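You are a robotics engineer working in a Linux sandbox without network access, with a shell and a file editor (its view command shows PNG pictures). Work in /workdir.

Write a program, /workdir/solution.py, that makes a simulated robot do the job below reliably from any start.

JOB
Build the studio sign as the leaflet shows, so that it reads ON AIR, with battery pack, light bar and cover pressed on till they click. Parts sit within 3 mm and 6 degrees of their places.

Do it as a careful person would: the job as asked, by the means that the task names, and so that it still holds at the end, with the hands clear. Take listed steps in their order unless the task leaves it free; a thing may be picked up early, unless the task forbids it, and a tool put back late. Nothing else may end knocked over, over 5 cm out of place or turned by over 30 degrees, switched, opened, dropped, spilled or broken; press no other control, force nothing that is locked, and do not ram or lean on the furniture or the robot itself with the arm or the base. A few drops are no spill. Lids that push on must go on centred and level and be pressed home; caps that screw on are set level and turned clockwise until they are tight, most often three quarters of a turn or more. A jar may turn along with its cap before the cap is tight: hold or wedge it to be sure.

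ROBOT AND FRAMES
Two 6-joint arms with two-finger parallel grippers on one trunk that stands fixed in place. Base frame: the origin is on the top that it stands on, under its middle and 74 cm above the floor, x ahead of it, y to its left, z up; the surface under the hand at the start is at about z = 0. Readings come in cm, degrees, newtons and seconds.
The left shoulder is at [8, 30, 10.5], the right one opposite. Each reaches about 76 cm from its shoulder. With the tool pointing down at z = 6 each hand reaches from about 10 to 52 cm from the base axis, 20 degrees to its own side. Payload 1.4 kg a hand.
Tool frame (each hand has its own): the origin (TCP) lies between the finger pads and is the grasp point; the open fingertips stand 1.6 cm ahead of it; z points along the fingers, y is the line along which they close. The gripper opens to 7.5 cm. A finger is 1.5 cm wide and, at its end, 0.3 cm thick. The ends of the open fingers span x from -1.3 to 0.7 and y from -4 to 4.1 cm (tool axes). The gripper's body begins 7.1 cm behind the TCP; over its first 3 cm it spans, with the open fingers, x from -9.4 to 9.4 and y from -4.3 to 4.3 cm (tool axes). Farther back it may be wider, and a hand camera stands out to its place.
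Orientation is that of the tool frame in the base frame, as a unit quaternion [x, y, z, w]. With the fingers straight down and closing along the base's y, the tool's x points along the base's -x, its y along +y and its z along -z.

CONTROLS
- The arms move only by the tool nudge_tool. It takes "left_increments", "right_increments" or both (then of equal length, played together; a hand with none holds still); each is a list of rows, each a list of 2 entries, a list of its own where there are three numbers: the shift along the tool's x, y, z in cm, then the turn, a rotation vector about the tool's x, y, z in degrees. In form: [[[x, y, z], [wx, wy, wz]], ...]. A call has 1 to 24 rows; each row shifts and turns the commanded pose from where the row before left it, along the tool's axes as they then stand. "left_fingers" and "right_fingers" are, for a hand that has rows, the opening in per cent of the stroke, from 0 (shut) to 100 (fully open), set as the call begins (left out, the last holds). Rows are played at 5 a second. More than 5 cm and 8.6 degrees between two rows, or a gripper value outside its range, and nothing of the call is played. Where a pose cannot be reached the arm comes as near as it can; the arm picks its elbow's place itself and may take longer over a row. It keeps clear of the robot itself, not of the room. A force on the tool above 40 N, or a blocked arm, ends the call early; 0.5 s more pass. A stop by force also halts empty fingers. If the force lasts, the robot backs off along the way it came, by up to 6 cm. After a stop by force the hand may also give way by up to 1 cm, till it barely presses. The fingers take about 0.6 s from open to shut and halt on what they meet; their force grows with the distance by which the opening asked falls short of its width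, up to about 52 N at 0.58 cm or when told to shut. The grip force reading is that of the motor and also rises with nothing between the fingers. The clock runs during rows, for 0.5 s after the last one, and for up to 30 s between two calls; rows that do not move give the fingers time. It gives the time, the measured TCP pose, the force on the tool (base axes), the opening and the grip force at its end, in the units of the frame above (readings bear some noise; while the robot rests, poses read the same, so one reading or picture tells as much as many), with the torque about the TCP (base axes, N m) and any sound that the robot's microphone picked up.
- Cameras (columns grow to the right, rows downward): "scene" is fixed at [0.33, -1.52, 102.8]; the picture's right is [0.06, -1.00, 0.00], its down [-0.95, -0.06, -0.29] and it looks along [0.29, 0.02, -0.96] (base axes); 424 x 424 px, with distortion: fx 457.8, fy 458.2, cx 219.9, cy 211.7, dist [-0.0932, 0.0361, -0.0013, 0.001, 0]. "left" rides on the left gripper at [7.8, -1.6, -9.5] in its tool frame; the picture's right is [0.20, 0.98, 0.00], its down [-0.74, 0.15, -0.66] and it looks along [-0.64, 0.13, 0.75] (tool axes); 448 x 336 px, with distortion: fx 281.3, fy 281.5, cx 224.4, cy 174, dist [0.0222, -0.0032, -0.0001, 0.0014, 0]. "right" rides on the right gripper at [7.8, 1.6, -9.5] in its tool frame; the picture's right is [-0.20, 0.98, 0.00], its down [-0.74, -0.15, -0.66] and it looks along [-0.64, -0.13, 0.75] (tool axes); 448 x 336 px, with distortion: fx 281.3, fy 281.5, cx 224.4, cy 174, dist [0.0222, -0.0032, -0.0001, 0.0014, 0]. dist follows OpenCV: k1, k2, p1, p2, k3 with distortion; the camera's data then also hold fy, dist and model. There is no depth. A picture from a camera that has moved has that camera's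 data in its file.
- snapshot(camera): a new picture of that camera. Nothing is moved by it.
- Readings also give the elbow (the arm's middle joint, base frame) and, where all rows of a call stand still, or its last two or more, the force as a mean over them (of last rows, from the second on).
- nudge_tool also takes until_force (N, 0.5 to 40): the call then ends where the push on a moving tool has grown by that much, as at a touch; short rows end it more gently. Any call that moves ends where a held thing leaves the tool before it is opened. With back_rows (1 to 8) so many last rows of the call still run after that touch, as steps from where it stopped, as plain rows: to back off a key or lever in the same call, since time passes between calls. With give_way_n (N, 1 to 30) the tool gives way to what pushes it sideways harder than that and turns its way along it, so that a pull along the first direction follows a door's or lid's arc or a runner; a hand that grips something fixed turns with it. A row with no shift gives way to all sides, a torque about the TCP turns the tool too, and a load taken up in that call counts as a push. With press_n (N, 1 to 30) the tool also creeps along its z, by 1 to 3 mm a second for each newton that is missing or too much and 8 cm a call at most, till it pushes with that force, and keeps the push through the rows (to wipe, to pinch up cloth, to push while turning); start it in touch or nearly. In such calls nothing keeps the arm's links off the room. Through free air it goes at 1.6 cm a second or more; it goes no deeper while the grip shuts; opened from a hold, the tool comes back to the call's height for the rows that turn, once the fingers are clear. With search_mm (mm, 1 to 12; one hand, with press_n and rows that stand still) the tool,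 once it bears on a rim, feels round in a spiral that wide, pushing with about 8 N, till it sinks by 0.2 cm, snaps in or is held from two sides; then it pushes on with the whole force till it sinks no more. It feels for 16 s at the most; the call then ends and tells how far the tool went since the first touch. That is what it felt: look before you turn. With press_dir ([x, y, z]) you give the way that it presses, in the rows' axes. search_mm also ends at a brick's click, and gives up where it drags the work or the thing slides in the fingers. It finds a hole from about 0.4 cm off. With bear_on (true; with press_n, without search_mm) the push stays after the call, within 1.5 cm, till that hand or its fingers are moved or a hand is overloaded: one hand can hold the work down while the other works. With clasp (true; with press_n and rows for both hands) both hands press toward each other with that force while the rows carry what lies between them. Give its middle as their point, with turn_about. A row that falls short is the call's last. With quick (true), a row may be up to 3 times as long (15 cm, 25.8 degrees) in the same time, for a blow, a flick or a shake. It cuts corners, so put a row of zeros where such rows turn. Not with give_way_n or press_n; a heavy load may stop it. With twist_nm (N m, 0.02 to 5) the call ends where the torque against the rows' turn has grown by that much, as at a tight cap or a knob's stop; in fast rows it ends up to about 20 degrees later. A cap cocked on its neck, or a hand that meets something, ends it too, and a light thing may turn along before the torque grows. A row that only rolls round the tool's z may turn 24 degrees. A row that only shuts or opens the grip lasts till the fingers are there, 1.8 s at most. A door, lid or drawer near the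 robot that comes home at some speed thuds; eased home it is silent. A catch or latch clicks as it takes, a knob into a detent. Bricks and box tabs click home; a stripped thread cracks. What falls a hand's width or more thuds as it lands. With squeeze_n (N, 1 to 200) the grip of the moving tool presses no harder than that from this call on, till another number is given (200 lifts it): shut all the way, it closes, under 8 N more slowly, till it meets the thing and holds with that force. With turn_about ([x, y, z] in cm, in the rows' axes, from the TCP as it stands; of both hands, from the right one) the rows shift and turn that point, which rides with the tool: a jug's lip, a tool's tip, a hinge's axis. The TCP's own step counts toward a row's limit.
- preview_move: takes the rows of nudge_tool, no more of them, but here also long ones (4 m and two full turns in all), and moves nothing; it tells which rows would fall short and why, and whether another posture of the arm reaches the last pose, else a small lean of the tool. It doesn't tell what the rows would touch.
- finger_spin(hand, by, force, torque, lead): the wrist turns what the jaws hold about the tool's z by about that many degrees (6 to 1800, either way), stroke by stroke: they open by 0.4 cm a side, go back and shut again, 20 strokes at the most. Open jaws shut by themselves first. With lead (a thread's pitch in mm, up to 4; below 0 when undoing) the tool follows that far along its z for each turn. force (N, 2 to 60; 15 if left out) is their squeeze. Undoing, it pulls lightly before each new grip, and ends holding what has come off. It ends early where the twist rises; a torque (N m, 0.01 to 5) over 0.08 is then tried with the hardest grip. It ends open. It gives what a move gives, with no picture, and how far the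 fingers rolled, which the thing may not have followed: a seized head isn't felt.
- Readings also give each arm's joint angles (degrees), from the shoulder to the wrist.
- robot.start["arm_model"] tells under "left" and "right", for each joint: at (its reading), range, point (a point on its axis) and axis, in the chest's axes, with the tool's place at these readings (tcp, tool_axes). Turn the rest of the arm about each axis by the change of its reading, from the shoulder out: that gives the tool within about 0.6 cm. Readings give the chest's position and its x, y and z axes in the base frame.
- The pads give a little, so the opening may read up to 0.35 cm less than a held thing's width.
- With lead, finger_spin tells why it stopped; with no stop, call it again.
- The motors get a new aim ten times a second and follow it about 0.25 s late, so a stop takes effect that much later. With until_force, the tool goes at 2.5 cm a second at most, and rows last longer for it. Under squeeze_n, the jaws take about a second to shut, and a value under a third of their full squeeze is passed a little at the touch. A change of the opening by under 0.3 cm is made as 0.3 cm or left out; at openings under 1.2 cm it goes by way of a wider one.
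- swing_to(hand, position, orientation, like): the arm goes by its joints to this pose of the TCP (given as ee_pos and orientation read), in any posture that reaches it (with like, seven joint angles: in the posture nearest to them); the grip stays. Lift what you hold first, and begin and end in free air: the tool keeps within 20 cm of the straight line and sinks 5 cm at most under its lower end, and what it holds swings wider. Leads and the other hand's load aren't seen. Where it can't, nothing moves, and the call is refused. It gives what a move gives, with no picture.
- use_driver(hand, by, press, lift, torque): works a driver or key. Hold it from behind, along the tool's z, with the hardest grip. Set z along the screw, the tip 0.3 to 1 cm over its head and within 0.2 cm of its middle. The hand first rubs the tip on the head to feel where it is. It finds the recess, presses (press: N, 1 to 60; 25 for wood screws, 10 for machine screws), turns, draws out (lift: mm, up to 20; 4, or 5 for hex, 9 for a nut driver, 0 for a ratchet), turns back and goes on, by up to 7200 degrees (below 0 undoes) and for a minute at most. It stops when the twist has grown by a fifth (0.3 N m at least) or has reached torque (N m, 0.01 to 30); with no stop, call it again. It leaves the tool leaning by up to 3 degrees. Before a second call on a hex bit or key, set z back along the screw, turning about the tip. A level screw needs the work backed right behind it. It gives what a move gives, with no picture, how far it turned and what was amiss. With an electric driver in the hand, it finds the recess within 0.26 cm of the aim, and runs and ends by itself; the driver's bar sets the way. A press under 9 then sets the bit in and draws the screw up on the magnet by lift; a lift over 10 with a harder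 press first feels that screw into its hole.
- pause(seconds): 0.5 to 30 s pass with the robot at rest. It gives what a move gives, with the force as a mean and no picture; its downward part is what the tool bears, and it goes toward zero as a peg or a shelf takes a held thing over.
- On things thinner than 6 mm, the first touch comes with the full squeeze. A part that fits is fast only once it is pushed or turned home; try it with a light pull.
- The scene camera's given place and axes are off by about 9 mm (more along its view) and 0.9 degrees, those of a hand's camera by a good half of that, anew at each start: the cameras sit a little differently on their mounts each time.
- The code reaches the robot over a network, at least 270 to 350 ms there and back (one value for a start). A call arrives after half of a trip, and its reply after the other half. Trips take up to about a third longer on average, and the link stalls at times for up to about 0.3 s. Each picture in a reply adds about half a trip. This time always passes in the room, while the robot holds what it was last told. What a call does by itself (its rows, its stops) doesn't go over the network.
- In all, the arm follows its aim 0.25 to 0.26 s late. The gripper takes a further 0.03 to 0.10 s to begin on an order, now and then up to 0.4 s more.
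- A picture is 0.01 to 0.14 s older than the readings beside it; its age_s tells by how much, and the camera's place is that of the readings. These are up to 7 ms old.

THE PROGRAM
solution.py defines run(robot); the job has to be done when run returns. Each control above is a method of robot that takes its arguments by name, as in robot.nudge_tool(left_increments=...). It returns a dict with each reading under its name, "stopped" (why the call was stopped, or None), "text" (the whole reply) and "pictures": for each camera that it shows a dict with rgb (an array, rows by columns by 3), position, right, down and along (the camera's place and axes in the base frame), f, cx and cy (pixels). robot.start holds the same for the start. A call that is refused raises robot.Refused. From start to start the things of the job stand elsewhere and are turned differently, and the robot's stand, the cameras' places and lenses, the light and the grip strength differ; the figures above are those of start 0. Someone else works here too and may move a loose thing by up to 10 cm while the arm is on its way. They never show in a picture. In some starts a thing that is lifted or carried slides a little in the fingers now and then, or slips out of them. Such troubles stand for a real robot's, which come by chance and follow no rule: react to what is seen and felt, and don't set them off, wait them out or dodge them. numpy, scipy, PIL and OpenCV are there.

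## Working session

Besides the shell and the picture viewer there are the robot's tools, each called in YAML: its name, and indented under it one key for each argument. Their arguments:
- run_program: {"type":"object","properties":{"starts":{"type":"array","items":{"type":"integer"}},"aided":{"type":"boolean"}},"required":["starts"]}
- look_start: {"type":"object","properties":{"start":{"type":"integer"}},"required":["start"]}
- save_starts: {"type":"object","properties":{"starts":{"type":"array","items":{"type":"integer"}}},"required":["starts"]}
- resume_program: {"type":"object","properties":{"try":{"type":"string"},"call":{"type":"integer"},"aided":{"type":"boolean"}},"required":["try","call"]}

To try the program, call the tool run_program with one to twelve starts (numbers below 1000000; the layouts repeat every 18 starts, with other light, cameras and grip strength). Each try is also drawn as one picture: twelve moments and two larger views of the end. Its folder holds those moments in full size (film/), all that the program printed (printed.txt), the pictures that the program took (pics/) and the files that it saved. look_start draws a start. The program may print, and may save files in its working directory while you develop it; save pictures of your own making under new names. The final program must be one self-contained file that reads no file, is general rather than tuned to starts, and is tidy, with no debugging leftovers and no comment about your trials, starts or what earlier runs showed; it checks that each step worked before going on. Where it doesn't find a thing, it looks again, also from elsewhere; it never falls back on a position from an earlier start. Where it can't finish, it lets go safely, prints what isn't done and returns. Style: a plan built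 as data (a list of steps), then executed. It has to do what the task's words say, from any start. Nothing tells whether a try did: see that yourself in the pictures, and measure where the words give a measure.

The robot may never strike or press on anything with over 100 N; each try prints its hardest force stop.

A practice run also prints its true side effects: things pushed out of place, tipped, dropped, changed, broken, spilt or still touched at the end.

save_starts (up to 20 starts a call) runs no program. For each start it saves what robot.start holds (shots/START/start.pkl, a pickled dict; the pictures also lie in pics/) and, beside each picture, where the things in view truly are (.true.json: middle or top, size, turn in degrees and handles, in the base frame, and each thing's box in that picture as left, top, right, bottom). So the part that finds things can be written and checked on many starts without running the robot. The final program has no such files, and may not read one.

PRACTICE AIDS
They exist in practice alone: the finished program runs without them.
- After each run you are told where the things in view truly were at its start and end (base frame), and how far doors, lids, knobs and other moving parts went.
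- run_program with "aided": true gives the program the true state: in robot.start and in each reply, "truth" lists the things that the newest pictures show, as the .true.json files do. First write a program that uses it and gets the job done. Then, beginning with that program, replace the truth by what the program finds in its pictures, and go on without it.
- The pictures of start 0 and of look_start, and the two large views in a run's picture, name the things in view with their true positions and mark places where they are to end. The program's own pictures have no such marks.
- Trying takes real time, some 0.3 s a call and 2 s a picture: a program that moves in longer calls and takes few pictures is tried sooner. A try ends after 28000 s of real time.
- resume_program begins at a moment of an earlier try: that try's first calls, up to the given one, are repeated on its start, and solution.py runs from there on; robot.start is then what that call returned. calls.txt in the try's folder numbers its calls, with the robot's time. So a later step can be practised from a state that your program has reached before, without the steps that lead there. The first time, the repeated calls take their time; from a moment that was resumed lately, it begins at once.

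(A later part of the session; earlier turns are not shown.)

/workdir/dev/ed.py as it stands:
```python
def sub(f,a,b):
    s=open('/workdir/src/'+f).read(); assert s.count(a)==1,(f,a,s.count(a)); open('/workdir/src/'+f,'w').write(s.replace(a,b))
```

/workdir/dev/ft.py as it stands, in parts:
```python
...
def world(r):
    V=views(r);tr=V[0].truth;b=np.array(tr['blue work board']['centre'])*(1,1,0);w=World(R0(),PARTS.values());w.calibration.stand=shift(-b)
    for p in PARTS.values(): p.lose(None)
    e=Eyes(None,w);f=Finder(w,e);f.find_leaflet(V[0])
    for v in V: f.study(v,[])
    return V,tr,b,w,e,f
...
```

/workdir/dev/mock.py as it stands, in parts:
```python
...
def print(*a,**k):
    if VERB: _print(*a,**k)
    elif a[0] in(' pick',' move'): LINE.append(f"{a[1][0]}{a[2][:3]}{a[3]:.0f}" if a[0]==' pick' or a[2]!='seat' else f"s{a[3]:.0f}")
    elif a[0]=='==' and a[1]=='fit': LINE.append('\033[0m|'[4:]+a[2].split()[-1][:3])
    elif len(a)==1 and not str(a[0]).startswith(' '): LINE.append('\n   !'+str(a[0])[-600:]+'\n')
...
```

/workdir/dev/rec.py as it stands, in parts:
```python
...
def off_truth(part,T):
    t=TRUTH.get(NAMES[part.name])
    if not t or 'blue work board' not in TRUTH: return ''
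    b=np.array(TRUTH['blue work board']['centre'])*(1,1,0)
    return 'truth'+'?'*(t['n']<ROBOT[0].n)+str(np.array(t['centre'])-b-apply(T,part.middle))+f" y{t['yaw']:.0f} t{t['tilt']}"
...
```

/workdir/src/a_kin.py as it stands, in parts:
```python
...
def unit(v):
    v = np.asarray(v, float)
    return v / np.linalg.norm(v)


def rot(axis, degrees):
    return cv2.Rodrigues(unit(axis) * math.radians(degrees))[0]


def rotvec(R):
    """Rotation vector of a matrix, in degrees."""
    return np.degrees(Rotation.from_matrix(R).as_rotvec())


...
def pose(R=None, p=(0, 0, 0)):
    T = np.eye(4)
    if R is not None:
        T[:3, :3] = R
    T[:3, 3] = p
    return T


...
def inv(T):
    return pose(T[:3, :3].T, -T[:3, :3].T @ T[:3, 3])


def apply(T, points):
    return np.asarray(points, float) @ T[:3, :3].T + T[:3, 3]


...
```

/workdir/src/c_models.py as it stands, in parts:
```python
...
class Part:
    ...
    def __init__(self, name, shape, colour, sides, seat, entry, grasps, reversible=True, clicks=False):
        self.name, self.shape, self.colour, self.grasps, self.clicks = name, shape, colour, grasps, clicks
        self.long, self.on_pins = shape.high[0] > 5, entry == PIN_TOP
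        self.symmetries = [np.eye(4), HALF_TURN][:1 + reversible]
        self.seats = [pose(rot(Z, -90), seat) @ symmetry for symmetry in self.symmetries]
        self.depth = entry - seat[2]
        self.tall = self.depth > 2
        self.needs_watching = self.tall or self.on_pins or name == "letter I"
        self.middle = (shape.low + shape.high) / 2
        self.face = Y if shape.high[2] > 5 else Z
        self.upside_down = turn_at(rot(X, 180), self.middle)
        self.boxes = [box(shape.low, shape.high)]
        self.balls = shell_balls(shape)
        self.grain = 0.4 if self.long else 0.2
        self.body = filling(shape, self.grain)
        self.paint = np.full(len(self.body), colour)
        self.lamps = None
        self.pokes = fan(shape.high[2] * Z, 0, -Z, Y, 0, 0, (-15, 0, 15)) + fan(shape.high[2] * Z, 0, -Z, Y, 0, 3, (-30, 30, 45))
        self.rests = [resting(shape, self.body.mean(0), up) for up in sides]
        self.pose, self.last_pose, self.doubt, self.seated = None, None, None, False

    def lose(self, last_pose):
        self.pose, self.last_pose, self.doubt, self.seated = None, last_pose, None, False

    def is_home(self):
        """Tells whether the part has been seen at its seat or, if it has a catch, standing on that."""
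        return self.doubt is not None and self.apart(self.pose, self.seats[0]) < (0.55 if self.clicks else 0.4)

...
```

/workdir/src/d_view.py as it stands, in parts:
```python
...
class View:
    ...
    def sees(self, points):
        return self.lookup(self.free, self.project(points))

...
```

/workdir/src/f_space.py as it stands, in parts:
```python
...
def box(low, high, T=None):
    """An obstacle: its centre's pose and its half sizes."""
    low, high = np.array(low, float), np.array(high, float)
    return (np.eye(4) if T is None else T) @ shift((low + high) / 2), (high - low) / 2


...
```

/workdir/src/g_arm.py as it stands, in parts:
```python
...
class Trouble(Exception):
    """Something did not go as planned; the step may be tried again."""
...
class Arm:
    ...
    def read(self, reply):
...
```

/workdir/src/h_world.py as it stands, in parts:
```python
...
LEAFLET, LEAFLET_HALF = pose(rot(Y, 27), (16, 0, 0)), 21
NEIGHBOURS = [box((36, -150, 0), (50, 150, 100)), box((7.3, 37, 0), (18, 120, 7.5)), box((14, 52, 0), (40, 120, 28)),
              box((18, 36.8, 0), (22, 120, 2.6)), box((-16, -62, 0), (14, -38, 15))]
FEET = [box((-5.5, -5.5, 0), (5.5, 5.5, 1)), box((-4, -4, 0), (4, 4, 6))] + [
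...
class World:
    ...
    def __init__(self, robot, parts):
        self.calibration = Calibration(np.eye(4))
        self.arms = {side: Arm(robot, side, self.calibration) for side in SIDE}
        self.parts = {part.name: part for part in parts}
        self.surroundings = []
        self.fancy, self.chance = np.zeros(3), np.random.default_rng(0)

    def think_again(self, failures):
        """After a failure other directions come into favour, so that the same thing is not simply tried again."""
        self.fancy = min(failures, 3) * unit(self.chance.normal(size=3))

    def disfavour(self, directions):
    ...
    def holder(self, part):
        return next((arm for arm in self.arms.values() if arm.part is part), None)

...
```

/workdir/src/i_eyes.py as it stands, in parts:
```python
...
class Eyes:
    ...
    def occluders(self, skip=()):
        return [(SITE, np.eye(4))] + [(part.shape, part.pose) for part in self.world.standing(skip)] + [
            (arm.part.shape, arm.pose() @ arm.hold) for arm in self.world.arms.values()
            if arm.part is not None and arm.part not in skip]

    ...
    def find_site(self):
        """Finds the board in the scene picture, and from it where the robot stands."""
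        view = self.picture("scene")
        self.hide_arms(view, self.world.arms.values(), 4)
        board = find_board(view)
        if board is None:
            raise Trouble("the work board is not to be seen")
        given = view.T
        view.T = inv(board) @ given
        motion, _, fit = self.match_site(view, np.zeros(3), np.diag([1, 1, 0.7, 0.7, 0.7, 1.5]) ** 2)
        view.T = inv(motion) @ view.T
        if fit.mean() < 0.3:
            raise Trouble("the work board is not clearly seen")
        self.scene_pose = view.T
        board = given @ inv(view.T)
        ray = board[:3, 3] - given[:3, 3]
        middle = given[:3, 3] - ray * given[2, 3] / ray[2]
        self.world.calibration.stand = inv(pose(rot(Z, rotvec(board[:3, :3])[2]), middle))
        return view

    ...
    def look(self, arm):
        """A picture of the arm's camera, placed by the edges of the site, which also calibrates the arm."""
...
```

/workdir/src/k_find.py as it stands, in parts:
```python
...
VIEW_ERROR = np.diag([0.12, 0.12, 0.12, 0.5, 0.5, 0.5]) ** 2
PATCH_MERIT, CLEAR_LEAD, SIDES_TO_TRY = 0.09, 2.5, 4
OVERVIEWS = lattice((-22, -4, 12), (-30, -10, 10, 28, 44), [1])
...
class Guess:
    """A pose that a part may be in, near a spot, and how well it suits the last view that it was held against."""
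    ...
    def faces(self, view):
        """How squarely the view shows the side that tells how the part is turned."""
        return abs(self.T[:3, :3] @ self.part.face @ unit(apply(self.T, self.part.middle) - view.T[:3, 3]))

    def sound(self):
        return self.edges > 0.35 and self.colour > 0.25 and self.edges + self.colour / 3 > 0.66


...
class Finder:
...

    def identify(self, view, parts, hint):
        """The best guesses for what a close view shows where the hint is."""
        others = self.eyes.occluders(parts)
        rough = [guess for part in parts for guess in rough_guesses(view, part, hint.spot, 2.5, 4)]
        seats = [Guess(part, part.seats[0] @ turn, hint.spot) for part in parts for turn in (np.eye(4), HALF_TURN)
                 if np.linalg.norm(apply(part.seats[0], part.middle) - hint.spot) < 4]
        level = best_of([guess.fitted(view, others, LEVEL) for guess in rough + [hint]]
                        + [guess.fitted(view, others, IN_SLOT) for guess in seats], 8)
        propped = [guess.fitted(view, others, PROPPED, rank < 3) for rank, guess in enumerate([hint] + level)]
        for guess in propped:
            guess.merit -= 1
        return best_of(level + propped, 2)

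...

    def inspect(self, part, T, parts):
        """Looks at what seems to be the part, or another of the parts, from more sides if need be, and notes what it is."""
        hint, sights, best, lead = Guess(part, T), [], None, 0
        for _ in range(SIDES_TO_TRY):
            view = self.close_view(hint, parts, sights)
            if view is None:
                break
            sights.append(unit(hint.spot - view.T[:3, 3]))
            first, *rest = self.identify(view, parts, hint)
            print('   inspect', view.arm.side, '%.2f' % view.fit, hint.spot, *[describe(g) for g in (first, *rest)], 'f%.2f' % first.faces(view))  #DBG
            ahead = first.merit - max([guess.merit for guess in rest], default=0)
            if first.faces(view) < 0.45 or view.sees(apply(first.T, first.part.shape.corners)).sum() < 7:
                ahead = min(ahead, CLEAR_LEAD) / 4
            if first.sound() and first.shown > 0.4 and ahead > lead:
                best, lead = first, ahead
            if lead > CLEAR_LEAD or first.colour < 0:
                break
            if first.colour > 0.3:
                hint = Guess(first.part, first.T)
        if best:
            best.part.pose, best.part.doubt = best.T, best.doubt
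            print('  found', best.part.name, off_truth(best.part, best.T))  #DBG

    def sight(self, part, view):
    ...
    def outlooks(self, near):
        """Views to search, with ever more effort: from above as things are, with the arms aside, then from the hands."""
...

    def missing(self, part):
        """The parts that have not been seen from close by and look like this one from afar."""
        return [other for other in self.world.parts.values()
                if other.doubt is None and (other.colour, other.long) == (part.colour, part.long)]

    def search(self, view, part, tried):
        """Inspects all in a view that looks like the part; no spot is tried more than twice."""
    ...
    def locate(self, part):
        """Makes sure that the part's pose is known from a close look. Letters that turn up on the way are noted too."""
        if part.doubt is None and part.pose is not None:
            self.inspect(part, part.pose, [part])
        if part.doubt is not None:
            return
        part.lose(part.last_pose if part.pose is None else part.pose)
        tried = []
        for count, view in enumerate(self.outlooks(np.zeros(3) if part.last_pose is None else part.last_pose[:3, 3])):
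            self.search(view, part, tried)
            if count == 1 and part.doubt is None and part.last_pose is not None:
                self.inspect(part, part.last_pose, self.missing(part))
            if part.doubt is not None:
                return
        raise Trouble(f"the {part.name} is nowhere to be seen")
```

```bash
cd /workdir && cat src/f_space.py src/g_arm.py
```

```text
# ---------------------------------------------------------------- free space

def finger_balls():
    """Balls (x, y from the pad outward, z, radius) that fill one finger."""
    balls = []
    for z in (1.45, 1.0, 0.5, -0.1, -0.8, -1.6, -2.5, -3.6, -4.9):
        inner = np.interp(z, (-6.05, 1.62), (0.36, 0))
        r = (np.interp(z, (-6.2, -4.29, -1.09, 1.67), (2.75, 2.1, 0.75, 0.26)) - inner) / 2
        near, far = 0.58 - r, np.interp(z, (-6.05, 1.5), (-7.9, -0.8)) + r
        balls += [(x, inner + r, z, r) for x in np.linspace(far, near, math.ceil((near - far) / (0.35 + r)) + 1)]
    return np.array(balls)


FINGER_BALLS = finger_balls()
BODY_BALLS = np.array([(x, y, -7.9, 1.8) for x in (-7.7, -5.3, -2.9, -0.6) for y in (-2.7, 0, 2.7)]
                      + [(-4.4, 0, z, 3.9) for z in (-11, -14, -17)] + [(x, 0, -12, 1.7) for x in (0.5, 3, 5.5)])


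def gripper_balls(mount, opening):
    outward = FINGER_BALLS + (0, opening / 2, 0, 0)
    camera = np.append(mount[:3, 3] - mount[:3, 2], 2.6)
    return np.vstack([outward, outward * (1, -1, 1, 1), BODY_BALLS, camera])


def gripper_boxes(T, mount, opening):
    return [box((-9.9, -5, -9.6), (1.4, 5, -5.8), T), box((-8.2, -3.8, -19), (-0.6, 3.8, -9), T),
            box((-1, -1.7, -13.7), (7.2, 1.7, -10.3), T), box((-2.4, -2.4, -3.6), (2.4, 2.4, 1.2), T @ mount)] + [
        box((far, -wide, z - 2.6), (0.6, wide, z), T) for z, far, wide in
        ((1.7, -3.2, opening / 2 + 0.75), (-0.9, -5.6, opening / 2 + 1.8), (-3.5, -8, opening / 2 + 2.7))]


def link_boxes(chain):
    across = np.cross(Z, chain[2] - chain[0] + 1e-6)
    return [box((-r, -r, -r), (r, r, np.linalg.norm(b - a) + r), pose(tool_axes(b - a, across), a))
            for a, b, r in zip([chain[0] * (1, 1, 0), *chain], chain, (5, 4.5, 5, 4, 3.5))]


def link_balls(chain):
    """Balls along the upper arm, the forearm and the wrist, for chains as forward gives them."""
    shoulder, elbow, pitch, wrist, motor = np.moveaxis(chain, -2, 0)
    centres = [shoulder + s * (elbow - shoulder) for s in (0.25, 0.5, 0.75)]
    centres += [elbow + s * (pitch - elbow) for s in (0, 0.2, 0.4, 0.6, 0.8)] + [pitch, wrist, motor]
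    return np.stack(centres, -2), np.array([5, 5, 5, 6, 6, 5.5, 5, 5, 5, 4.5, 4.2])


def shell_balls(shape):
    """Small balls all over a shape's bounding box."""
    r = min(0.45, (shape.high - shape.low).min() / 2)
    axes = [np.linspace(a + r, b - r, math.ceil((b - a - 2 * r) / 1.1) + 1) for a, b in zip(shape.low, shape.high)]
    centres = lattice(*axes)
    return np.column_stack([centres, np.full(len(centres), r)])


def box(low, high, T=None):
    """An obstacle: its centre's pose and its half sizes."""
    low, high = np.array(low, float), np.array(high, float)
    return (np.eye(4) if T is None else T) @ shift((low + high) / 2), (high - low) / 2


def clearance(centres, radii, boxes, enough=4.0, table=0.0):
    """For each set of balls (n, k, 3), the least gap to the table and the boxes, up to enough."""
    n, k = centres.shape[:2]
    flat = centres.reshape(-1, 3).astype(np.float32)
    radii = np.tile(radii, n).astype(np.float32)
    bottom = flat[:, 2] - radii
    gaps = np.minimum(bottom - table, enough)
    slack = radii + enough
    for T, half in boxes:
        extent = np.abs(T[:3, :3]) @ half
        near = np.flatnonzero(bottom < T[2, 3] + extent[2] + enough)
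        for axis in (1, 0):
            near = near[np.abs(flat[near, axis] - T[axis, 3]) < extent[axis] + slack[near]]
        if len(near):
            beyond = np.abs((flat[near] - T[:3, 3]) @ T[:3, :3]) - half
            distance = np.linalg.norm(np.maximum(beyond, 0), axis=1) + np.minimum(beyond.max(1), 0)
            gaps[near] = np.minimum(gaps[near], distance - radii[near])
    return gaps.reshape(n, k).min(1)


def ball_gap(a, b):
    """The least gap between two sets of balls (rows of x, y, z, radius)."""
    return (cdist(a[:, :3], b[:, :3]) - a[:, 3:] - b[:, 3]).min()


def carried(T, balls):
    return np.column_stack([apply(T, balls[:, :3]), balls[:, 3]])


def screened(boxes, points, eye):
    """Which of the points the boxes hide from the eye."""
    hidden = np.zeros(len(points), bool)
    for T, half in boxes:
        start = (points - T[:3, 3]) @ T[:3, :3]
        ray = (eye - points) @ T[:3, :3] + 1e-9
        a, b = (-half - start) / ray, (half - start) / ray
        hidden |= np.maximum(np.minimum(a, b).max(1), 0) < np.minimum(np.maximum(a, b).min(1), 1)
    return hidden


JOINT_LEVER = np.array([0.7, 0.7, 0.6, 0.45, 0.35, 0.25])


def joint_line(a, b, step=1.0):
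    """Postures from a to b, so close that nothing on the arm moves much more than step between them."""
    n = max(1, math.ceil(np.linalg.norm((b - a) * JOINT_LEVER) / step))
    return a + np.linspace(0, 1, n + 1)[1:, None] * (b - a)


def find_path(start, goal, is_free, rounds=600):
    """Corners of a free path in joint space (two trees grown toward each other), or None."""
    def passable(a, b):
        line = joint_line(a, b)
        return is_free(line[::-5]).all() and is_free(line).all()

    if passable(start, goal):
        return [start, goal]
    chance = np.random.default_rng(1)
    trees = [([start], [-1]), ([goal], [-1])]

    def grow(tree, aim):
        nodes, parents = tree
        nearest = int(np.linalg.norm((np.array(nodes) - aim) * JOINT_LEVER, axis=1).argmin())
        line = joint_line(nodes[nearest], aim)
        free = is_free(line)
        reached = len(line) if free.all() else int(free.argmin()) - 1
        if reached <= 0:
            return False
        nodes.append(line[reached - 1])
        parents.append(nearest)
        return free.all()

    def branch(tree):
        nodes, parents = tree
        i, found = len(nodes) - 1, []
        while i >= 0:
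            found.append(nodes[i])
            i = parents[i]
        return found

    for k in range(rounds):
        first, second = trees[k % 2], trees[1 - k % 2]
        stray = min(1.0, 0.3 + k / 40) * (chance.normal(size=6) * (20, 15, 20, 20, 20, 30) - (0, 15, 25, 10, 0, 0))
        if k > 30 and k % 3 == 0:
            first, second = sorted(trees, key=lambda tree: len(tree[0]))
            aim = first[0][chance.integers(len(first[0]))] + stray * chance.random()
        else:
            aim = start + chance.random() * (goal - start) + stray * (1 + (k > 200))
        grow(first, np.clip(aim, JOINT_LOW + 3, JOINT_HIGH - 3))
        if grow(second, first[0][-1]):
            path = branch(trees[0])[::-1] + branch(trees[1])[1:]
            short = [path[0]]
            i = 0
            while i < len(path) - 1:
                i = next((j for j in range(len(path) - 1, i + 1, -1) if passable(path[i], path[j])), i + 1)
                short.append(path[i])
            return short
    return None


# ---------------------------------------------------------------- arms

class Trouble(Exception):
    """Something did not go as planned; the step may be tried again."""


BACKLASH = np.array([0.175, 0.1, 0.05, 0.07, 0.14, 0.05])


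class Calibration:
    """A Kalman filter over where the robot stands on the site and how far each joint is off its reading.

    Its state: the stand (x, y, turn), then for each arm six lasting offsets and six that fade as the arm moves.
    """

    LASTING = {"left": slice(3, 9), "right": slice(15, 21)}
    FADING = {"left": slice(9, 15), "right": slice(21, 27)}
    WANDER, FADE_TRAVEL = 0.3, 35.0
    MODEL_ERROR = np.diag([0.01, 0.01, 0.01, 0.03, 0.03, 0.03]) ** 2

    def __init__(self, stand):
        self.stand = stand
        self.state = np.zeros(27)
        self.covariance = np.diag([1.2, 1.2, 1.0] + ([1.6, 1.0, 1.0, 2.7, 2.5, 2.7] + [self.WANDER] * 6) * 2) ** 2

    def forget(self, side):
        self.covariance[self.LASTING[side], self.LASTING[side]] += np.eye(6)

    def base(self):
        return shift(*self.state[:2], 0) @ pose(rot(Z, self.state[2])) @ self.stand

    def offsets(self, side):
        return self.state[self.LASTING[side]] + self.state[self.FADING[side]]

    def forward(self, side, q):
        T, chain = forward(side, q + self.offsets(side))
        return self.base() @ T, apply(self.base(), chain)

    def inverse(self, side, T):
        return inverse(side, inv(self.base()) @ T) - self.offsets(side)

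    def moved(self, side, change):
        keep = np.ones(27)
        keep[self.FADING[side]] = math.exp(-np.linalg.norm(change * JOINT_LEVER) / self.FADE_TRAVEL)
        self.state *= keep
        self.covariance = self.covariance * np.outer(keep, keep) + np.diag((1 - keep ** 2) * self.WANDER ** 2)
        self.covariance[self.FADING[side], self.FADING[side]] += np.diag(np.minimum(np.abs(change), BACKLASH) ** 2 / 4)

    def jacobian(self, side, q, pivot):
        """The hand's twist about pivot for a change of the state."""
        J = np.zeros((6, 27))
        J[:2, :2] = np.eye(2)
        J[:, 2] = np.append(np.radians(np.cross(Z, pivot - (*self.state[:2], 0))), Z)
        T = self.forward(side, np.vstack([q, q + 0.01 * np.eye(6)]))[0]
        J[:, self.LASTING[side]] = J[:, self.FADING[side]] = np.column_stack(
            [untwist(A @ inv(T[0]), pivot) for A in T[1:]]) / 0.01
        return J

    def uncertainty(self, side, q, pivot):
        J = self.jacobian(side, q, pivot)
        return J @ self.covariance @ J.T + self.MODEL_ERROR

    def learn(self, side, q, pivot, H, g):
        """Takes in normal equations for the hand's twist about pivot."""
        J = self.jacobian(side, q, pivot)
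        expected = H + H @ self.uncertainty(side, q, pivot) @ H + 1e-3 * np.eye(6)
        self.covariance = self.covariance * np.clip(g @ np.linalg.solve(expected, g) / 15, 1, 6)
        soften = np.linalg.inv(np.eye(6) + H @ self.MODEL_ERROR)
        self.covariance = np.linalg.inv(np.linalg.inv(self.covariance) + J.T @ soften @ H @ J)
        self.state += self.covariance @ J.T @ soften @ g


STILL = [[0, 0, 0], [0, 0, 0]]
JOINT_STIFFNESS = np.array([1.4, 1.4, 1.4, 0.175, 0.175, 0.175])
JOINT_JITTER = np.array([0.08, 0.25, 0.2, 0.14, 0.14, 0.14])


def friction_band(q):
    return np.array([0.36, max(0.5, 0.031 * wrist_radius(q)), 1.0, 0.74, 0.76, 0.68])


class Arm:
    """One arm. Its joints stick until the command leads them by a certain band, so every move adds that lead."""

    def __init__(self, robot, side, calibration):
        self.robot, self.side, self.calibration = robot, side, calibration
        self.mount = nominal_mount(side)
        self.part, self.hold, self.grasp, self.hitch = None, None, None, None
        self.clicked = False
        self.lead, self.heading, self.bias = np.zeros((3, 6))
        self.q = np.delete(robot.start[side + "_joint angles"], 2)
        self.read(robot.start)

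    def band(self):
        return friction_band(self.q) + BACKLASH

    def drag(self, T):
        """The joints' friction (N) against lowering the tool from a pose."""
        above, below = self.joints(np.array([T, shift(0, 0, -0.1) @ T]))
        return 1000 * np.radians(np.abs(above - below)) @ (friction_band(above) * JOINT_STIFFNESS)

    def note(self, motors):
        """Takes in the motors' angles; the links follow them with some play."""
        q = np.clip(self.q, motors - BACKLASH, motors + BACKLASH)
        self.calibration.moved(self.side, q - self.q)
        self.lead = self.lead - (q - self.q)
        self.q = q

    def read(self, reply):
        self.reply = reply
        q = np.delete(reply[self.side + "_joint angles"], 2)
        T = pose(Rotation.from_quat(reply[self.side + "_orientation"]).as_matrix(), reply[self.side + "_ee_pos"])
        weight = np.array([4, 4, 4, 0.5, 0.5, 0.5])
        A = weight[:, None] * joint_jacobian(self.side, q)
        miss = weight * untwist(T @ inv(forward(self.side, q)[0]), T[:3, 3])
        self.note(q + np.linalg.solve(A.T @ A + np.eye(6), A.T @ miss))
        self.opening = reply[self.side + "_opening"]

    def pose(self):
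        return self.calibration.forward(self.side, self.q)[0]

    def joints(self, T):
        return self.calibration.inverse(self.side, T)

    def nudge(self, rows, opening=None, **options):
        if opening is not None:
            options[self.side + "_fingers"] = float(np.clip(100 * opening / STROKE, 0, 100))
        self.read(self.robot.nudge_tool(**{self.side + "_increments": rows}, **options))
        self.hitch = self.reply["stopped"] or ("out of reach" if "out of reach" in self.reply["text"] else None)
        if self.hitch:
            self.lead, self.heading = np.zeros(6), np.zeros(6)
        self.clicked = self.clicked or any(sound in str(self.reply.get("heard")) for sound in ("snap", "click"))
        if self.part is not None and ("left the tool" in (self.hitch or "")
                                      or self.opening < self.grasp.width - min(0.8, 0.6 * self.grasp.width)):
            part, self.part = self.part, None
            part.lose(self.pose() @ self.hold)
            raise Trouble(f"the {part.name} slipped out of the {self.side} hand")

    def command(self, aims, **options):
        """Plays rows that take the joints' command through the aims; tells whether all of them were played."""
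        dense = [self.q + self.lead]
        for aim in aims:
            distance, angle = gap(*forward(self.side, np.array([dense[-1], aim]))[0])
            dense += list(np.linspace(dense[-1], aim, 1 + max(1, math.ceil(max(distance / 4.7, angle / 8.2))))[1:])
        for batch in np.array_split(np.arange(1, len(dense)), math.ceil((len(dense) - 1) / 24)):
            T = forward(self.side, np.array(dense[batch[0] - 1:batch[-1] + 1]))[0]
            steps = [inv(A) @ B for A, B in zip(T, T[1:])]
            self.lead = self.lead + dense[batch[-1]] - dense[batch[0] - 1]
            self.nudge([[S[:3, 3].tolist(), rotvec(S[:3, :3]).tolist()] for S in steps], **options)
            if self.hitch:
                return False
        return True

    def follow(self, postures, touching=False, bias=None):
        """Takes the joints through the postures; a bias makes the tool bear on what it touches.

        In free air, whatever lead remains is known to be the band.
        """
        aims, before, band = [], self.q + self.bias * (bias is not None), self.band()
        self.bias = np.zeros(6) if bias is None else bias
        for q in np.array(postures) + self.bias:
            self.heading = np.where(np.abs(q - before) > 0.01, np.sign(q - before), self.heading)
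            aims.append(q + self.heading * band)
            before = q
        done = self.command(aims + aims[-1:])
        if not touching and bias is None:
            self.lead = self.heading * self.band()
        return done

    def sweep(self, corners, speed=3.2, **options):
        """Runs along a path in joint space, starting and ending gently."""
        line = np.vstack([self.q] + [joint_line(a, b, 0.5) for a, b in zip([self.q] + corners[1:], corners[1:])])
        T = forward(self.side, line)[0]
        cost = [max(d / speed, a / (2.1 * speed), 1e-6) for d, a in (gap(A, B) for A, B in zip(T, T[1:]))]
        clock = np.append(0, np.cumsum(cost))
        n = math.ceil(clock[-1] + 2.5)
        pace = np.minimum(np.minimum(np.arange(1, n + 1) / 2, np.arange(n, 0, -1) / 3.5), 1)
        ticks = np.cumsum(pace) / pace.sum() * clock[-1]
        return self.follow(np.column_stack([np.interp(ticks, clock, joint) for joint in line.T]), **options)

    def slide(self, *goals, step=0.7, start=None, **options):
        """Takes the tool along straight lines."""
        tools = [self.pose() if start is None else start]
        for goal in goals:
            distance, angle = gap(tools[-1], goal)
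            n = max(1, math.ceil(max(distance / step, angle / (4 * step))))
            tools += [blend(tools[-1], goal, (i + 1) / n) for i in range(n)]
        postures = self.joints(np.array(tools[1:]))
        if leeway(postures).min() < -2:
            raise Trouble("a straight move is out of reach")
        if not self.follow(postures, **options):
            raise Trouble(f"the {self.side} arm was stopped: {self.hitch}")

    def settle(self, goal, points, tolerance, tries=5):
        """Brings points (tool frame) to where the goal pose has them, moving as few joints as will do."""
        for attempt in range(tries + 1):
            T = self.calibration.forward(self.side, np.vstack([self.q, self.q + 0.01 * np.eye(6)]))[0]
            places = np.array([apply(A, points).ravel() for A in T])
            miss = apply(goal, points).ravel() - places[0]
            error = np.linalg.norm(miss.reshape(-1, 3), axis=1).max()
            if error < tolerance or attempt == tries:
                return error
            J = (places[1:] - places[0]).T / 0.01
            options = []
            for used in lattice(*[(0, 1)] * 6)[1:]:
                change = np.linalg.lstsq(J * used, miss, rcond=None)[0] * used
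                jitter = JOINT_JITTER * used * np.where(change * self.heading > 0, 0.6, 1)
                options.append((((miss - J @ change) ** 2).sum() + ((J * jitter) ** 2).sum(), change))
            self.follow([self.q + min(options, key=lambda option: option[0])[1]])

    def jacobian(self, point):
        return self.calibration.jacobian(self.side, self.q, apply(self.pose(), point))[:, Calibration.LASTING[self.side]]

    def bias_for(self, point, force):
        """The lead of the joints' command that makes a point (tool frame) bear with a force (N)."""
        return np.degrees(np.array(force) @ self.jacobian(point)[:3] / 100) / JOINT_STIFFNESS

    def push(self, point, forces):
        """Bears on what the tool touches at a point (tool frame) with each of the forces (N) in turn."""
        yielding = np.linalg.solve(self.jacobian(point), np.append(unit(np.sum(forces, 0)), (0, 0, 0)))
        self.heading = np.zeros(6)
        leads = self.bias_for(point, forces) + np.clip(2 * yielding, -1, 1) * self.band()
        return self.command(np.clip(self.q + leads, JOINT_LOW - 2, JOINT_HIGH + 2))

    def relax(self):
        self.heading = np.zeros(6)
        self.command([self.q + self.lead / 2, self.q])

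    def fingers(self, opening, **options):
        self.nudge([STILL], opening, **options)

    def boxes(self, q=None):
        """The arm as obstacles."""
        T, chain = self.calibration.forward(self.side, self.q if q is None else q)
        return gripper_boxes(T, self.mount, self.opening) + link_boxes(chain)
```

```bash
cd /workdir && cat dev/ed.py dev/mk.py dev/rec.py dev/st.py dev/t_site.py; ls runs | tail -30
```

```text
def sub(f,a,b):
    s=open('/workdir/src/'+f).read(); assert s.count(a)==1,(f,a,s.count(a)); open('/workdir/src/'+f,'w').write(s.replace(a,b))
"""python3 dev/mk.py [final | experiment,... [checkpoint.pkl ...]]"""
import sys,glob,base64,zlib,pickle
s=''.join(open(f).read() for f in sorted(glob.glob('/workdir/src/*.py')))
if sys.argv[1:]==['final']:
    s=''.join(l for l in s.splitlines(True) if not l.rstrip().endswith('#DBG'))
else:
    s+=open('/workdir/dev/rec.py').read()
    for f in ''.join(sys.argv[1:2]).split(','):
        if f: s+=open(f'/workdir/dev/{f}.py').read()
    cps=[pickle.load(open(f,'rb')) for f in sys.argv[2:]]
    s+=f"\nimport base64,zlib\nCPS=pickle.loads(zlib.decompress(base64.b64decode({base64.b64encode(zlib.compress(pickle.dumps(cps)))!r})))\n"
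    print('calls',[(f,d['n']) for f,d in zip(sys.argv[2:],cps)])
open('/workdir/solution.py','w').write(s)

# ---- development only
import pickle,time,sys,traceback
np.set_printoptions(precision=2,suppress=True,linewidth=200)
_n=[0];TRUTH={};ROBOT=[None]
NAMES={'battery pack':'battery pack','light bar':'light bar',**{'letter '+c:c.lower()+'-shaped letter' for c in 'ONRIA'},'red panel':'red panel','cover':'sign cover'}
_View_init=View.__init__
def _init(self,picture,camera):
    _View_init(self,picture,camera);self.picture=picture
View.__init__=_init
def keep(view,tag,**more):
    p=dict(view.picture);d=dict(picture=p,T=view.T,free=np.packbits(view.free),tag=tag,fit=getattr(view,'fit',0),**more)
    pickle.dump(d,open(f'v{_n[0]:03d}.pkl','wb'));_n[0]+=1
_log=open('log.txt','w',buffering=1);_print=print
def print(*a,**k):
    _print(f'v{_n[0]-1:03d}',*a,file=_log,**k)
    if len(a)==1 and not str(a[0]).startswith(' '): _print(*a)
class Counted:
    def __init__(s,robot,n=0):
        s.robot=robot;s.n=n;s.start=robot.start;s.Refused=robot.Refused;s.last=robot.start;s.note(robot.start)
    def note(s,r):
        for t in r.get('truth',[]): TRUTH[t['name']]=dict(t,n=s.n)
    def __getattr__(s,k):
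        f=getattr(s.robot,k)
        def g(**a):
            r=f(**a);s.n+=1;s.last=r;s.note(r)
            odd=[l for l in r.get('text','').split('\n') if l.strip() and not l.startswith(('t:','left_','right_','chest ','left joints allow','right joints allow','truth','stops so far','stopped in'))]
            if (odd or r.get('stopped')) and k!='snapshot': print('    !',s.n,(r.get('stopped') or '')[:110],[o[:150] for o in odd])
            return r
        return g
def off_truth(part,T):
    t=TRUTH.get(NAMES[part.name])
    if not t or 'blue work board' not in TRUTH: return ''
    b=np.array(TRUTH['blue work board']['centre'])*(1,1,0)
    return 'truth'+'?'*(t['n']<ROBOT[0].n)+str(np.array(t['centre'])-b-apply(T,part.middle))+f" y{t['yaw']:.0f} t{t['tilt']}"
def clock(job): return f"call {ROBOT[0].n} t {ROBOT[0].last.get('t')} cpu {time.process_time():.0f}"
def _state(w): return dict(call=ROBOT[0].n,parts={p.name:p.pose for p in w.standing()},held={a.part.name:a.pose()@a.hold for a in w.arms.values() if a.part},base=w.calibration.base(),truth=dict(TRUTH),sur=w.surroundings)
_look=Eyes.look;_scene=Eyes.scene
def _rec_look(self,arm):
    v=_look(self,arm);keep(v,'look',side=arm.side,**_state(self.world));return v
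def _rec_scene(self):
    v=_scene(self);keep(v,'scene',**_state(self.world));return v
Eyes.look=_rec_look;Eyes.scene=_rec_scene
def checkpoint(job,tag):
    w=job.world
    d=dict(n=ROBOT[0].n,tag=tag,cal=w.calibration.__dict__,scene=job.eyes.scene_pose,sur=w.surroundings,blues=job.finder.blues,truth=TRUTH,parts={p.name:(p.pose,p.last_pose,p.doubt,p.seated) for p in w.parts.values()},
      arms={s:dict(mount=a.mount,q=a.q,lead=a.lead,heading=a.heading,hold=a.hold,opening=a.opening,part=a.part and a.part.name,grasp=a.grasp and a.grasp.__dict__) for s,a in w.arms.items()})
    pickle.dump(d,open(f'cp_{ROBOT[0].n:04d}.pkl','wb'))
def restore(job,d):
    w=job.world;w.calibration.__dict__.update(d['cal']);job.eyes.scene_pose=d['scene'];w.surroundings=d['sur'];job.finder.blues=d['blues'];TRUTH.update(d['truth'])
    for n,x in d['parts'].items(): p=w.parts[n];p.pose,p.last_pose,p.doubt,p.seated=x
    for s,x in d['arms'].items():
        a=w.arms[s];a.__dict__.update(x);a.part=w.parts.get(x['part'])
        if x['grasp']: a.grasp=Grasp.__new__(Grasp);a.grasp.__dict__.update(x['grasp'])
_fit=Job.fit;_job_init=Job.__init__;_run=run;_seat=Fitter.seat;JOB=[None];RESUME=[None]
def _rec_fit(self,part): checkpoint(self,part.name);return _fit(self,part)
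def _rec_seat(self,arm,seat): print('  seat at call',ROBOT[0].n);checkpoint(JOB[0],arm.part.name);return _seat(self,arm,seat)
def _rec_init(self,robot):
    _job_init(self,robot);JOB[0]=self
    if RESUME[0]: restore(self,RESUME[0])
Job.fit=_rec_fit;Job.__init__=_rec_init;Fitter.seat=_rec_seat
def run(robot):
    ROBOT[0]=robot=Counted(robot)
    if CPS and robot.start.get('t',0)>5:
        d=RESUME[0]=min(CPS,key=lambda d:sum(np.abs(np.delete(robot.start[s+'_joint angles'],2)-d['arms'][s]['q']).sum() for s in SIDE));robot.n=d['n']
        del PLAN[:PLAN.index(('fit',d['tag']))]
    try: _run(robot)
    except Exception: print(traceback.format_exc())
    print('end',clock(None))
_follow=Arm.follow;_moves=open('moves.txt','w',buffering=1)
def _rec_follow(self,postures,*a,**k):
    q0,h0,l0=self.q,self.heading,self.lead;r=_follow(self,postures,*a,**k);R=self.reply;s=self.side
    _moves.write(repr([self.robot.n if hasattr(self.robot,'n') else 0,s,len(postures),int(k.get('touching',0))]+[np.round(x,3).tolist() for x in (q0,postures[-1],self.q,h0,self.heading,l0,self.lead,R[s+'_force'],R[s+'_wrist_torque'])])+'\n');return r
Arm.follow=_rec_follow
def describe(g): return f"| {g.part.name.split()[-1]} up{g.T[2,:3].round(2)} m{g.merit:.1f} e{g.edges:.2f} c{g.colour:.2f} s{g.shown:.2f}"
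import glob,re,sys
for f in sorted(glob.glob('/workdir/runs/*/log.txt')):
    if f.split('/')[3]<sys.argv[1]: continue
    cur=None;out=[];last=None
    for l in open(f):
        m=re.search(r'== fit (.*) call',l)
        if m and m.group(1)!=cur: cur=m.group(1);out.append(' '+cur.split()[-1][:3]+':')
        if ' entered ' in l: out.append('+' if 'True' in l else '-')
        if 'in insert' in l: out.append('x')
        if re.search(r'\bdip ',l): out.append('.')
        if ' move ' in l and 'hand over' in l: out.append('H')
        if ' move ' in l and 'set down' in l: out.append('D')
        if 'slipped' in l and 'in insert' not in l: out.append('S')
        if ' poke ' in l: out.append('P')
        if re.search(r'v\d+ fit .*: ',l): out.append('!')
        if 'The sign is built' in l: out.append(' BUILT')
        if ' end call' in l: out.append(' t'+l.split(' t ')[1].split()[0])
    print(f.split('/')[3],''.join(out))
exec(open('/workdir/dev/common.py').read())
import json
def print_(*a): print(*a)
class R:
    def __init__(s,n): s.start=pickle.load(open(f'/workdir/shots/{n}/start.pkl','rb'))
    def snapshot(s,camera): return s.start
NAMES={'battery pack':'battery pack','light bar':'light bar',**{'letter '+c:c.lower()+'-shaped letter' for c in 'ONRIA'},'red panel':'red panel','cover':'sign cover'}
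for s in map(int,sys.argv[1:]):
    T={t['name']:t for t in json.load(open(f'/workdir/shots/{s}/pics/000_scene.true.json'))['things']}
    b=np.array(T['blue work board']['centre'])*(1,1,0)
    job=Job(R(s));fits=[]
    ms=job.eyes.match_site
    def m(*a): r=ms(*a);fits.append(r[2].mean());return r
    job.eyes.match_site=m
    try: v=job.eyes.find_site()
    except Trouble as e: print(s,e,fits);continue
    B=inv(job.world.calibration.stand)
    job.finder.find_leaflet(v);L=job.world.surroundings[-1]
    out=f"{s} fit {fits[-1]:.2f} off {(B[:2,3]-b[:2]).round(1)} {rotvec(B[:3,:3])[2]:.1f} blue {job.finder.blues['scene'][0].round(2)} leaf {L[0][1,3]-(T['studio sign leaflet']['centre'][1]-b[1]) if 'studio sign leaflet' in T else 99:.1f} {L[1][1]:.0f}"
    for names in (['battery pack'],['light bar'],LETTERS):
        parts=[job.world.parts[n] for n in names];sp=job.finder.patches(v,parts);used=set();tot=got=0
        for n in names:
            if NAMES[n] in T:
                c=np.array(T[NAMES[n]]['centre'])-b
                if not v.sees(c[None])[0]: continue
                d=[np.linalg.norm((p-c)[:2]) for p in sp];tot+=1
                if d and min(d)<4: got+=1;used|={i for i,x in enumerate(d) if x<4}
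        out+=f" | {got}/{tot}+{len(sp)-len(used)}"
    print(out,flush=True)
021_start6
022_start6
023_start6
024_start6
025_start6
026_start1
027_start3
028_start11
028_start15
028_start2
028_start7
029_start13
029_start16
029_start17
029_start3
029_start4
029_start5
030_start16
031_start108
031_start109
031_start110
031_start114
031_start115
031_start116
031_start117
031_start118
031_start119
031_start120
031_start122
031_start123
```

```bash
cd /workdir && python3 - <<'E'
import glob,re,collections,numpy as np
D=collections.defaultdict(list)
for f in sorted(glob.glob('runs/03[01]*/log.txt')+glob.glob('runs/029*/log.txt')):
    L=open(f).read().split('\n')
    for i,l in enumerate(L):
        if '  found ' in l:
            name=l.split('found ')[1].split(' truth')[0]
            j=i-1
            while 'inspect' not in L[j]: j-=1
            g=re.findall(r'm(-?[\d.]+) e(-?[\d.]+) c(-?[\d.]+)',L[j])
            D[name].append((float(g[0][1]),float(g[0][0])-(float(g[1][0]) if len(g)>1 else 0)))
for k,v in D.items():
    v=np.array(v);print(k,len(v),'edges',np.sort(v[:,0])[:6],'lead',np.sort(v[:,1])[:6].round(1))
E
```

```text
battery pack 18 edges [0.76 0.77 0.78 0.84 0.85 0.86] lead [4.  5.3 5.3 6.  6.6 6.6]
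light bar 21 edges [0.66 0.69 0.69 0.7  0.71 0.72] lead [0.9 3.  3.5 3.5 3.7 3.7]
letter O 23 edges [0.64 0.65 0.67 0.71 0.72 0.72] lead [4.5 4.5 4.8 5.4 6.6 6.9]
letter A 17 edges [0.37 0.63 0.65 0.72 0.73 0.74] lead [1.8 4.6 4.7 4.8 5.4 6.4]
letter N 17 edges [0.73 0.74 0.75 0.76 0.76 0.76] lead [4.8 6.1 6.1 6.6 6.8 6.9]
letter R 18 edges [0.07 0.59 0.7  0.71 0.73 0.74] lead [0.1 0.6 7.8 8.  8.  9.3]
letter I 17 edges [0.57 0.59 0.65 0.66 0.67 0.7 ] lead [3.8 4.8 5.5 6.2 6.4 7.3]
red panel 22 edges [0.5  0.51 0.53 0.67 0.68 0.71] lead [ 2.6  7.3  9.  11.1 12.3 12.7]
cover 17 edges [0.87 0.87 0.91 0.91 0.91 0.91] lead [ 6.8  7.8  9.2 11.1 22.  23.4]
```

```bash
cd /workdir && cp -r src src_bak_1035 && python3 - <<'E'
exec(open('/workdir/dev/ed.py').read())
sub('h_world.py','''NEIGHBOURS = [box((36, -150, 0), (50, 150, 100)), box((7.3, 37, 0), (18, 120, 7.5)), box((14, 52, 0), (40, 120, 28)),
              box((18, 36.8, 0), (22, 120, 2.6)), box((-16, -62, 0), (14, -38, 15))]''',
'''NEIGHBOURS = [box((36, -150, 0), (50, 150, 100)), box((7.3, 37.2, 0), (17.8, 120, 6.5)), box((7.3, 46.5, 0), (18, 120, 8)),
              box((14, 52, 0), (40, 120, 28)), box((17.5, 36.8, 0), (20.2, 120, 3.2)), box((-16, -62, 0), (14, -38, 15))]''')
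sub('i_eyes.py','''        board = given @ inv(view.T)
        ray = board[:3, 3] - given[:3, 3]
        middle = given[:3, 3] - ray * given[2, 3] / ray[2]
        self.world.calibration.stand = inv(pose(rot(Z, rotvec(board[:3, :3])[2]), middle))
''','''        turn = rot(Z, rotvec(given[:3, :3] @ view.T[:3, :3].T)[2])
        self.world.calibration.stand = inv(pose(turn, (given[:3, 3] - turn @ view.T[:3, 3]) * (1, 1, 0)))
''')
sub('h_world.py','''        self.fancy, self.chance = np.zeros(3), np.random.default_rng(0)
''','''        self.failures, self.fancy, self.chance = 0, np.zeros(3), np.random.default_rng(0)
''')
sub('h_world.py','''        self.fancy = min(failures, 3) * unit(self.chance.normal(size=3))
''','''        self.failures = min(failures, 3)
        self.fancy = self.failures * unit(self.chance.normal(size=3))
''')
sub('c_models.py','''        self.pose, self.last_pose, self.doubt, self.seated = None, None, None, False

''','''        self.pose, self.last_pose, self.doubt, self.seated = None, None, None, False
        self.credit = 0

    def is_known(self):
        """Tells whether the part has been seen from close by, and clearly enough to tell it from all others."""
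        return self.doubt is not None and self.credit >= 1

''')
sub('k_find.py','''    def identify(self, view, parts, hint):
        """The best guesses for what a close view shows where the hint is."""
        others = self.eyes.occluders(parts)
''','''    def identify(self, view, sought, hint):
        """The best guesses for what a close view shows where the hint is."""
        others, parts = self.eyes.occluders(sought), self.kin(hint.part)
''')
sub('k_find.py','''    def inspect(self, part, T, parts):
        """Looks at what seems to be the part, or another of the parts, from more sides if need be, and notes what it is."""
        hint, sights, best, lead = Guess(part, T), [], None, 0
''','''    def inspect(self, part, T, parts):
        """Looks at what seems to be the part, or another of the parts, from more sides if need be, and notes what it is."""
        hint, sights, best, credit = Guess(part, T), [], None, 0
''')
sub('k_find.py','''            ahead = first.merit - max([guess.merit for guess in rest], default=0)
            if first.faces(view) < 0.45 or view.sees(apply(first.T, first.part.shape.corners)).sum() < 7:
                ahead = min(ahead, CLEAR_LEAD) / 4
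            if first.sound() and first.shown > 0.4 and ahead > lead:
                best, lead = first, ahead
            if lead > CLEAR_LEAD or first.colour < 0:
                break
            if first.colour > 0.3:
                hint = Guess(first.part, first.T)
        if best:
            best.part.pose, best.part.doubt = best.T, best.doubt
            print('  found', best.part.name, off_truth(best.part, best.T))  #DBG
''','''            clear = min(1, first.edges / CLEAR_EDGES, (first.merit - max([guess.merit for guess in rest], default=0)) / CLEAR_LEAD)
            if first.faces(view) < 0.45 or view.sees(apply(first.T, first.part.shape.corners)).sum() < 7:
                clear /= 4
            if first.sound() and first.shown > 0.4 and clear > credit:
                best, credit = first, clear
            if credit == 1 or first.colour < 0:
                break
            if first.colour > 0.3:
                hint = Guess(first.part, first.T)
        if best and (best.part.doubt is None or credit >= best.part.credit):
            for other in self.kin(part):
                if other.pose is not None and np.linalg.norm(apply(other.pose, other.middle) - apply(best.T, best.part.middle)) < 1.2:
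                    other.lose(other.pose)
            best.part.pose, best.part.doubt, best.part.credit = best.T, best.doubt, credit
            print('  found', best.part.name, 'credit %.2f' % credit, off_truth(best.part, best.T))  #DBG
''')
sub('k_find.py','''PATCH_MERIT, CLEAR_LEAD, SIDES_TO_TRY = 0.09, 2.5, 4''','''PATCH_MERIT, CLEAR_LEAD, CLEAR_EDGES, SIDES_TO_TRY = 0.09, 2.5, 0.45, 4''')
sub('k_find.py','''    def missing(self, part):
        """The parts that have not been seen from close by and look like this one from afar."""
        return [other for other in self.world.parts.values()
                if other.doubt is None and (other.colour, other.long) == (part.colour, part.long)]
''','''    def kin(self, part):
        """The loose parts that look like this one from afar."""
        return [other for other in self.world.parts.values()
                if (other.colour, other.long) == (part.colour, part.long) and not (other.seated or self.world.holder(other))]

    def missing(self, part):
        return [other for other in self.kin(part) if not other.is_known()]
''')
sub('k_find.py','''        """Makes sure that the part's pose is known from a close look. Letters that turn up on the way are noted too."""
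        if part.doubt is None and part.pose is not None:
            self.inspect(part, part.pose, [part])
        if part.doubt is not None:
            return
        part.lose(part.last_pose if part.pose is None else part.pose)
        tried = []
        for count, view in enumerate(self.outlooks(np.zeros(3) if part.last_pose is None else part.last_pose[:3, 3])):
            self.search(view, part, tried)
            if count == 1 and part.doubt is None and part.last_pose is not None:
                self.inspect(part, part.last_pose, self.missing(part))
            if part.doubt is not None:
                return
        raise Trouble(f"the {part.name} is nowhere to be seen")
''','''        """Makes sure that the part's pose is known from a close look. Letters that turn up on the way are noted too.

        A doubtful find is taken only when some more searching has brought nothing better.
        """
        if part.doubt is None and part.pose is not None:
            self.inspect(part, part.pose, [part])
        if part.is_known():
            return
        if part.doubt is None:
            part.lose(part.last_pose if part.pose is None else part.pose)
        tried = []
        for count, view in enumerate(self.outlooks(np.zeros(3) if part.last_pose is None else part.last_pose[:3, 3])):
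            self.search(view, part, tried)
            if count == 1 and part.doubt is None and part.last_pose is not None:
                self.inspect(part, part.last_pose, self.missing(part))
            if part.is_known() or part.doubt is not None and count > 6 * self.world.failures:
                break
        if part.doubt is None:
            raise Trouble(f"the {part.name} is nowhere to be seen")
        part.credit = 1
''')
E
grep -n "doubt" src/l_skills.py src/m_seat.py src/n_job.py
```

```text
src/l_skills.py:99:            part.doubt = None
src/l_skills.py:104:        part.pose, part.doubt, arm.part = arm.pose() @ arm.hold, LEVEL + PROPPED / 4, None
src/l_skills.py:134:            expected, doubt = (sightings[-1], IN_OTHER_HAND / 4) if sightings else (giver.pose() @ giver.hold, IN_OTHER_HAND)
src/l_skills.py:135:            doubt = doubt + sum(self.world.calibration.uncertainty(arm.side, arm.q, apply(expected, part.middle))
src/l_skills.py:137:            seen, fit = self.eyes.fit_part(part, expected, [view], doubt)
src/m_seat.py:217:        part.seated, part.doubt = arm.clicked, None
```

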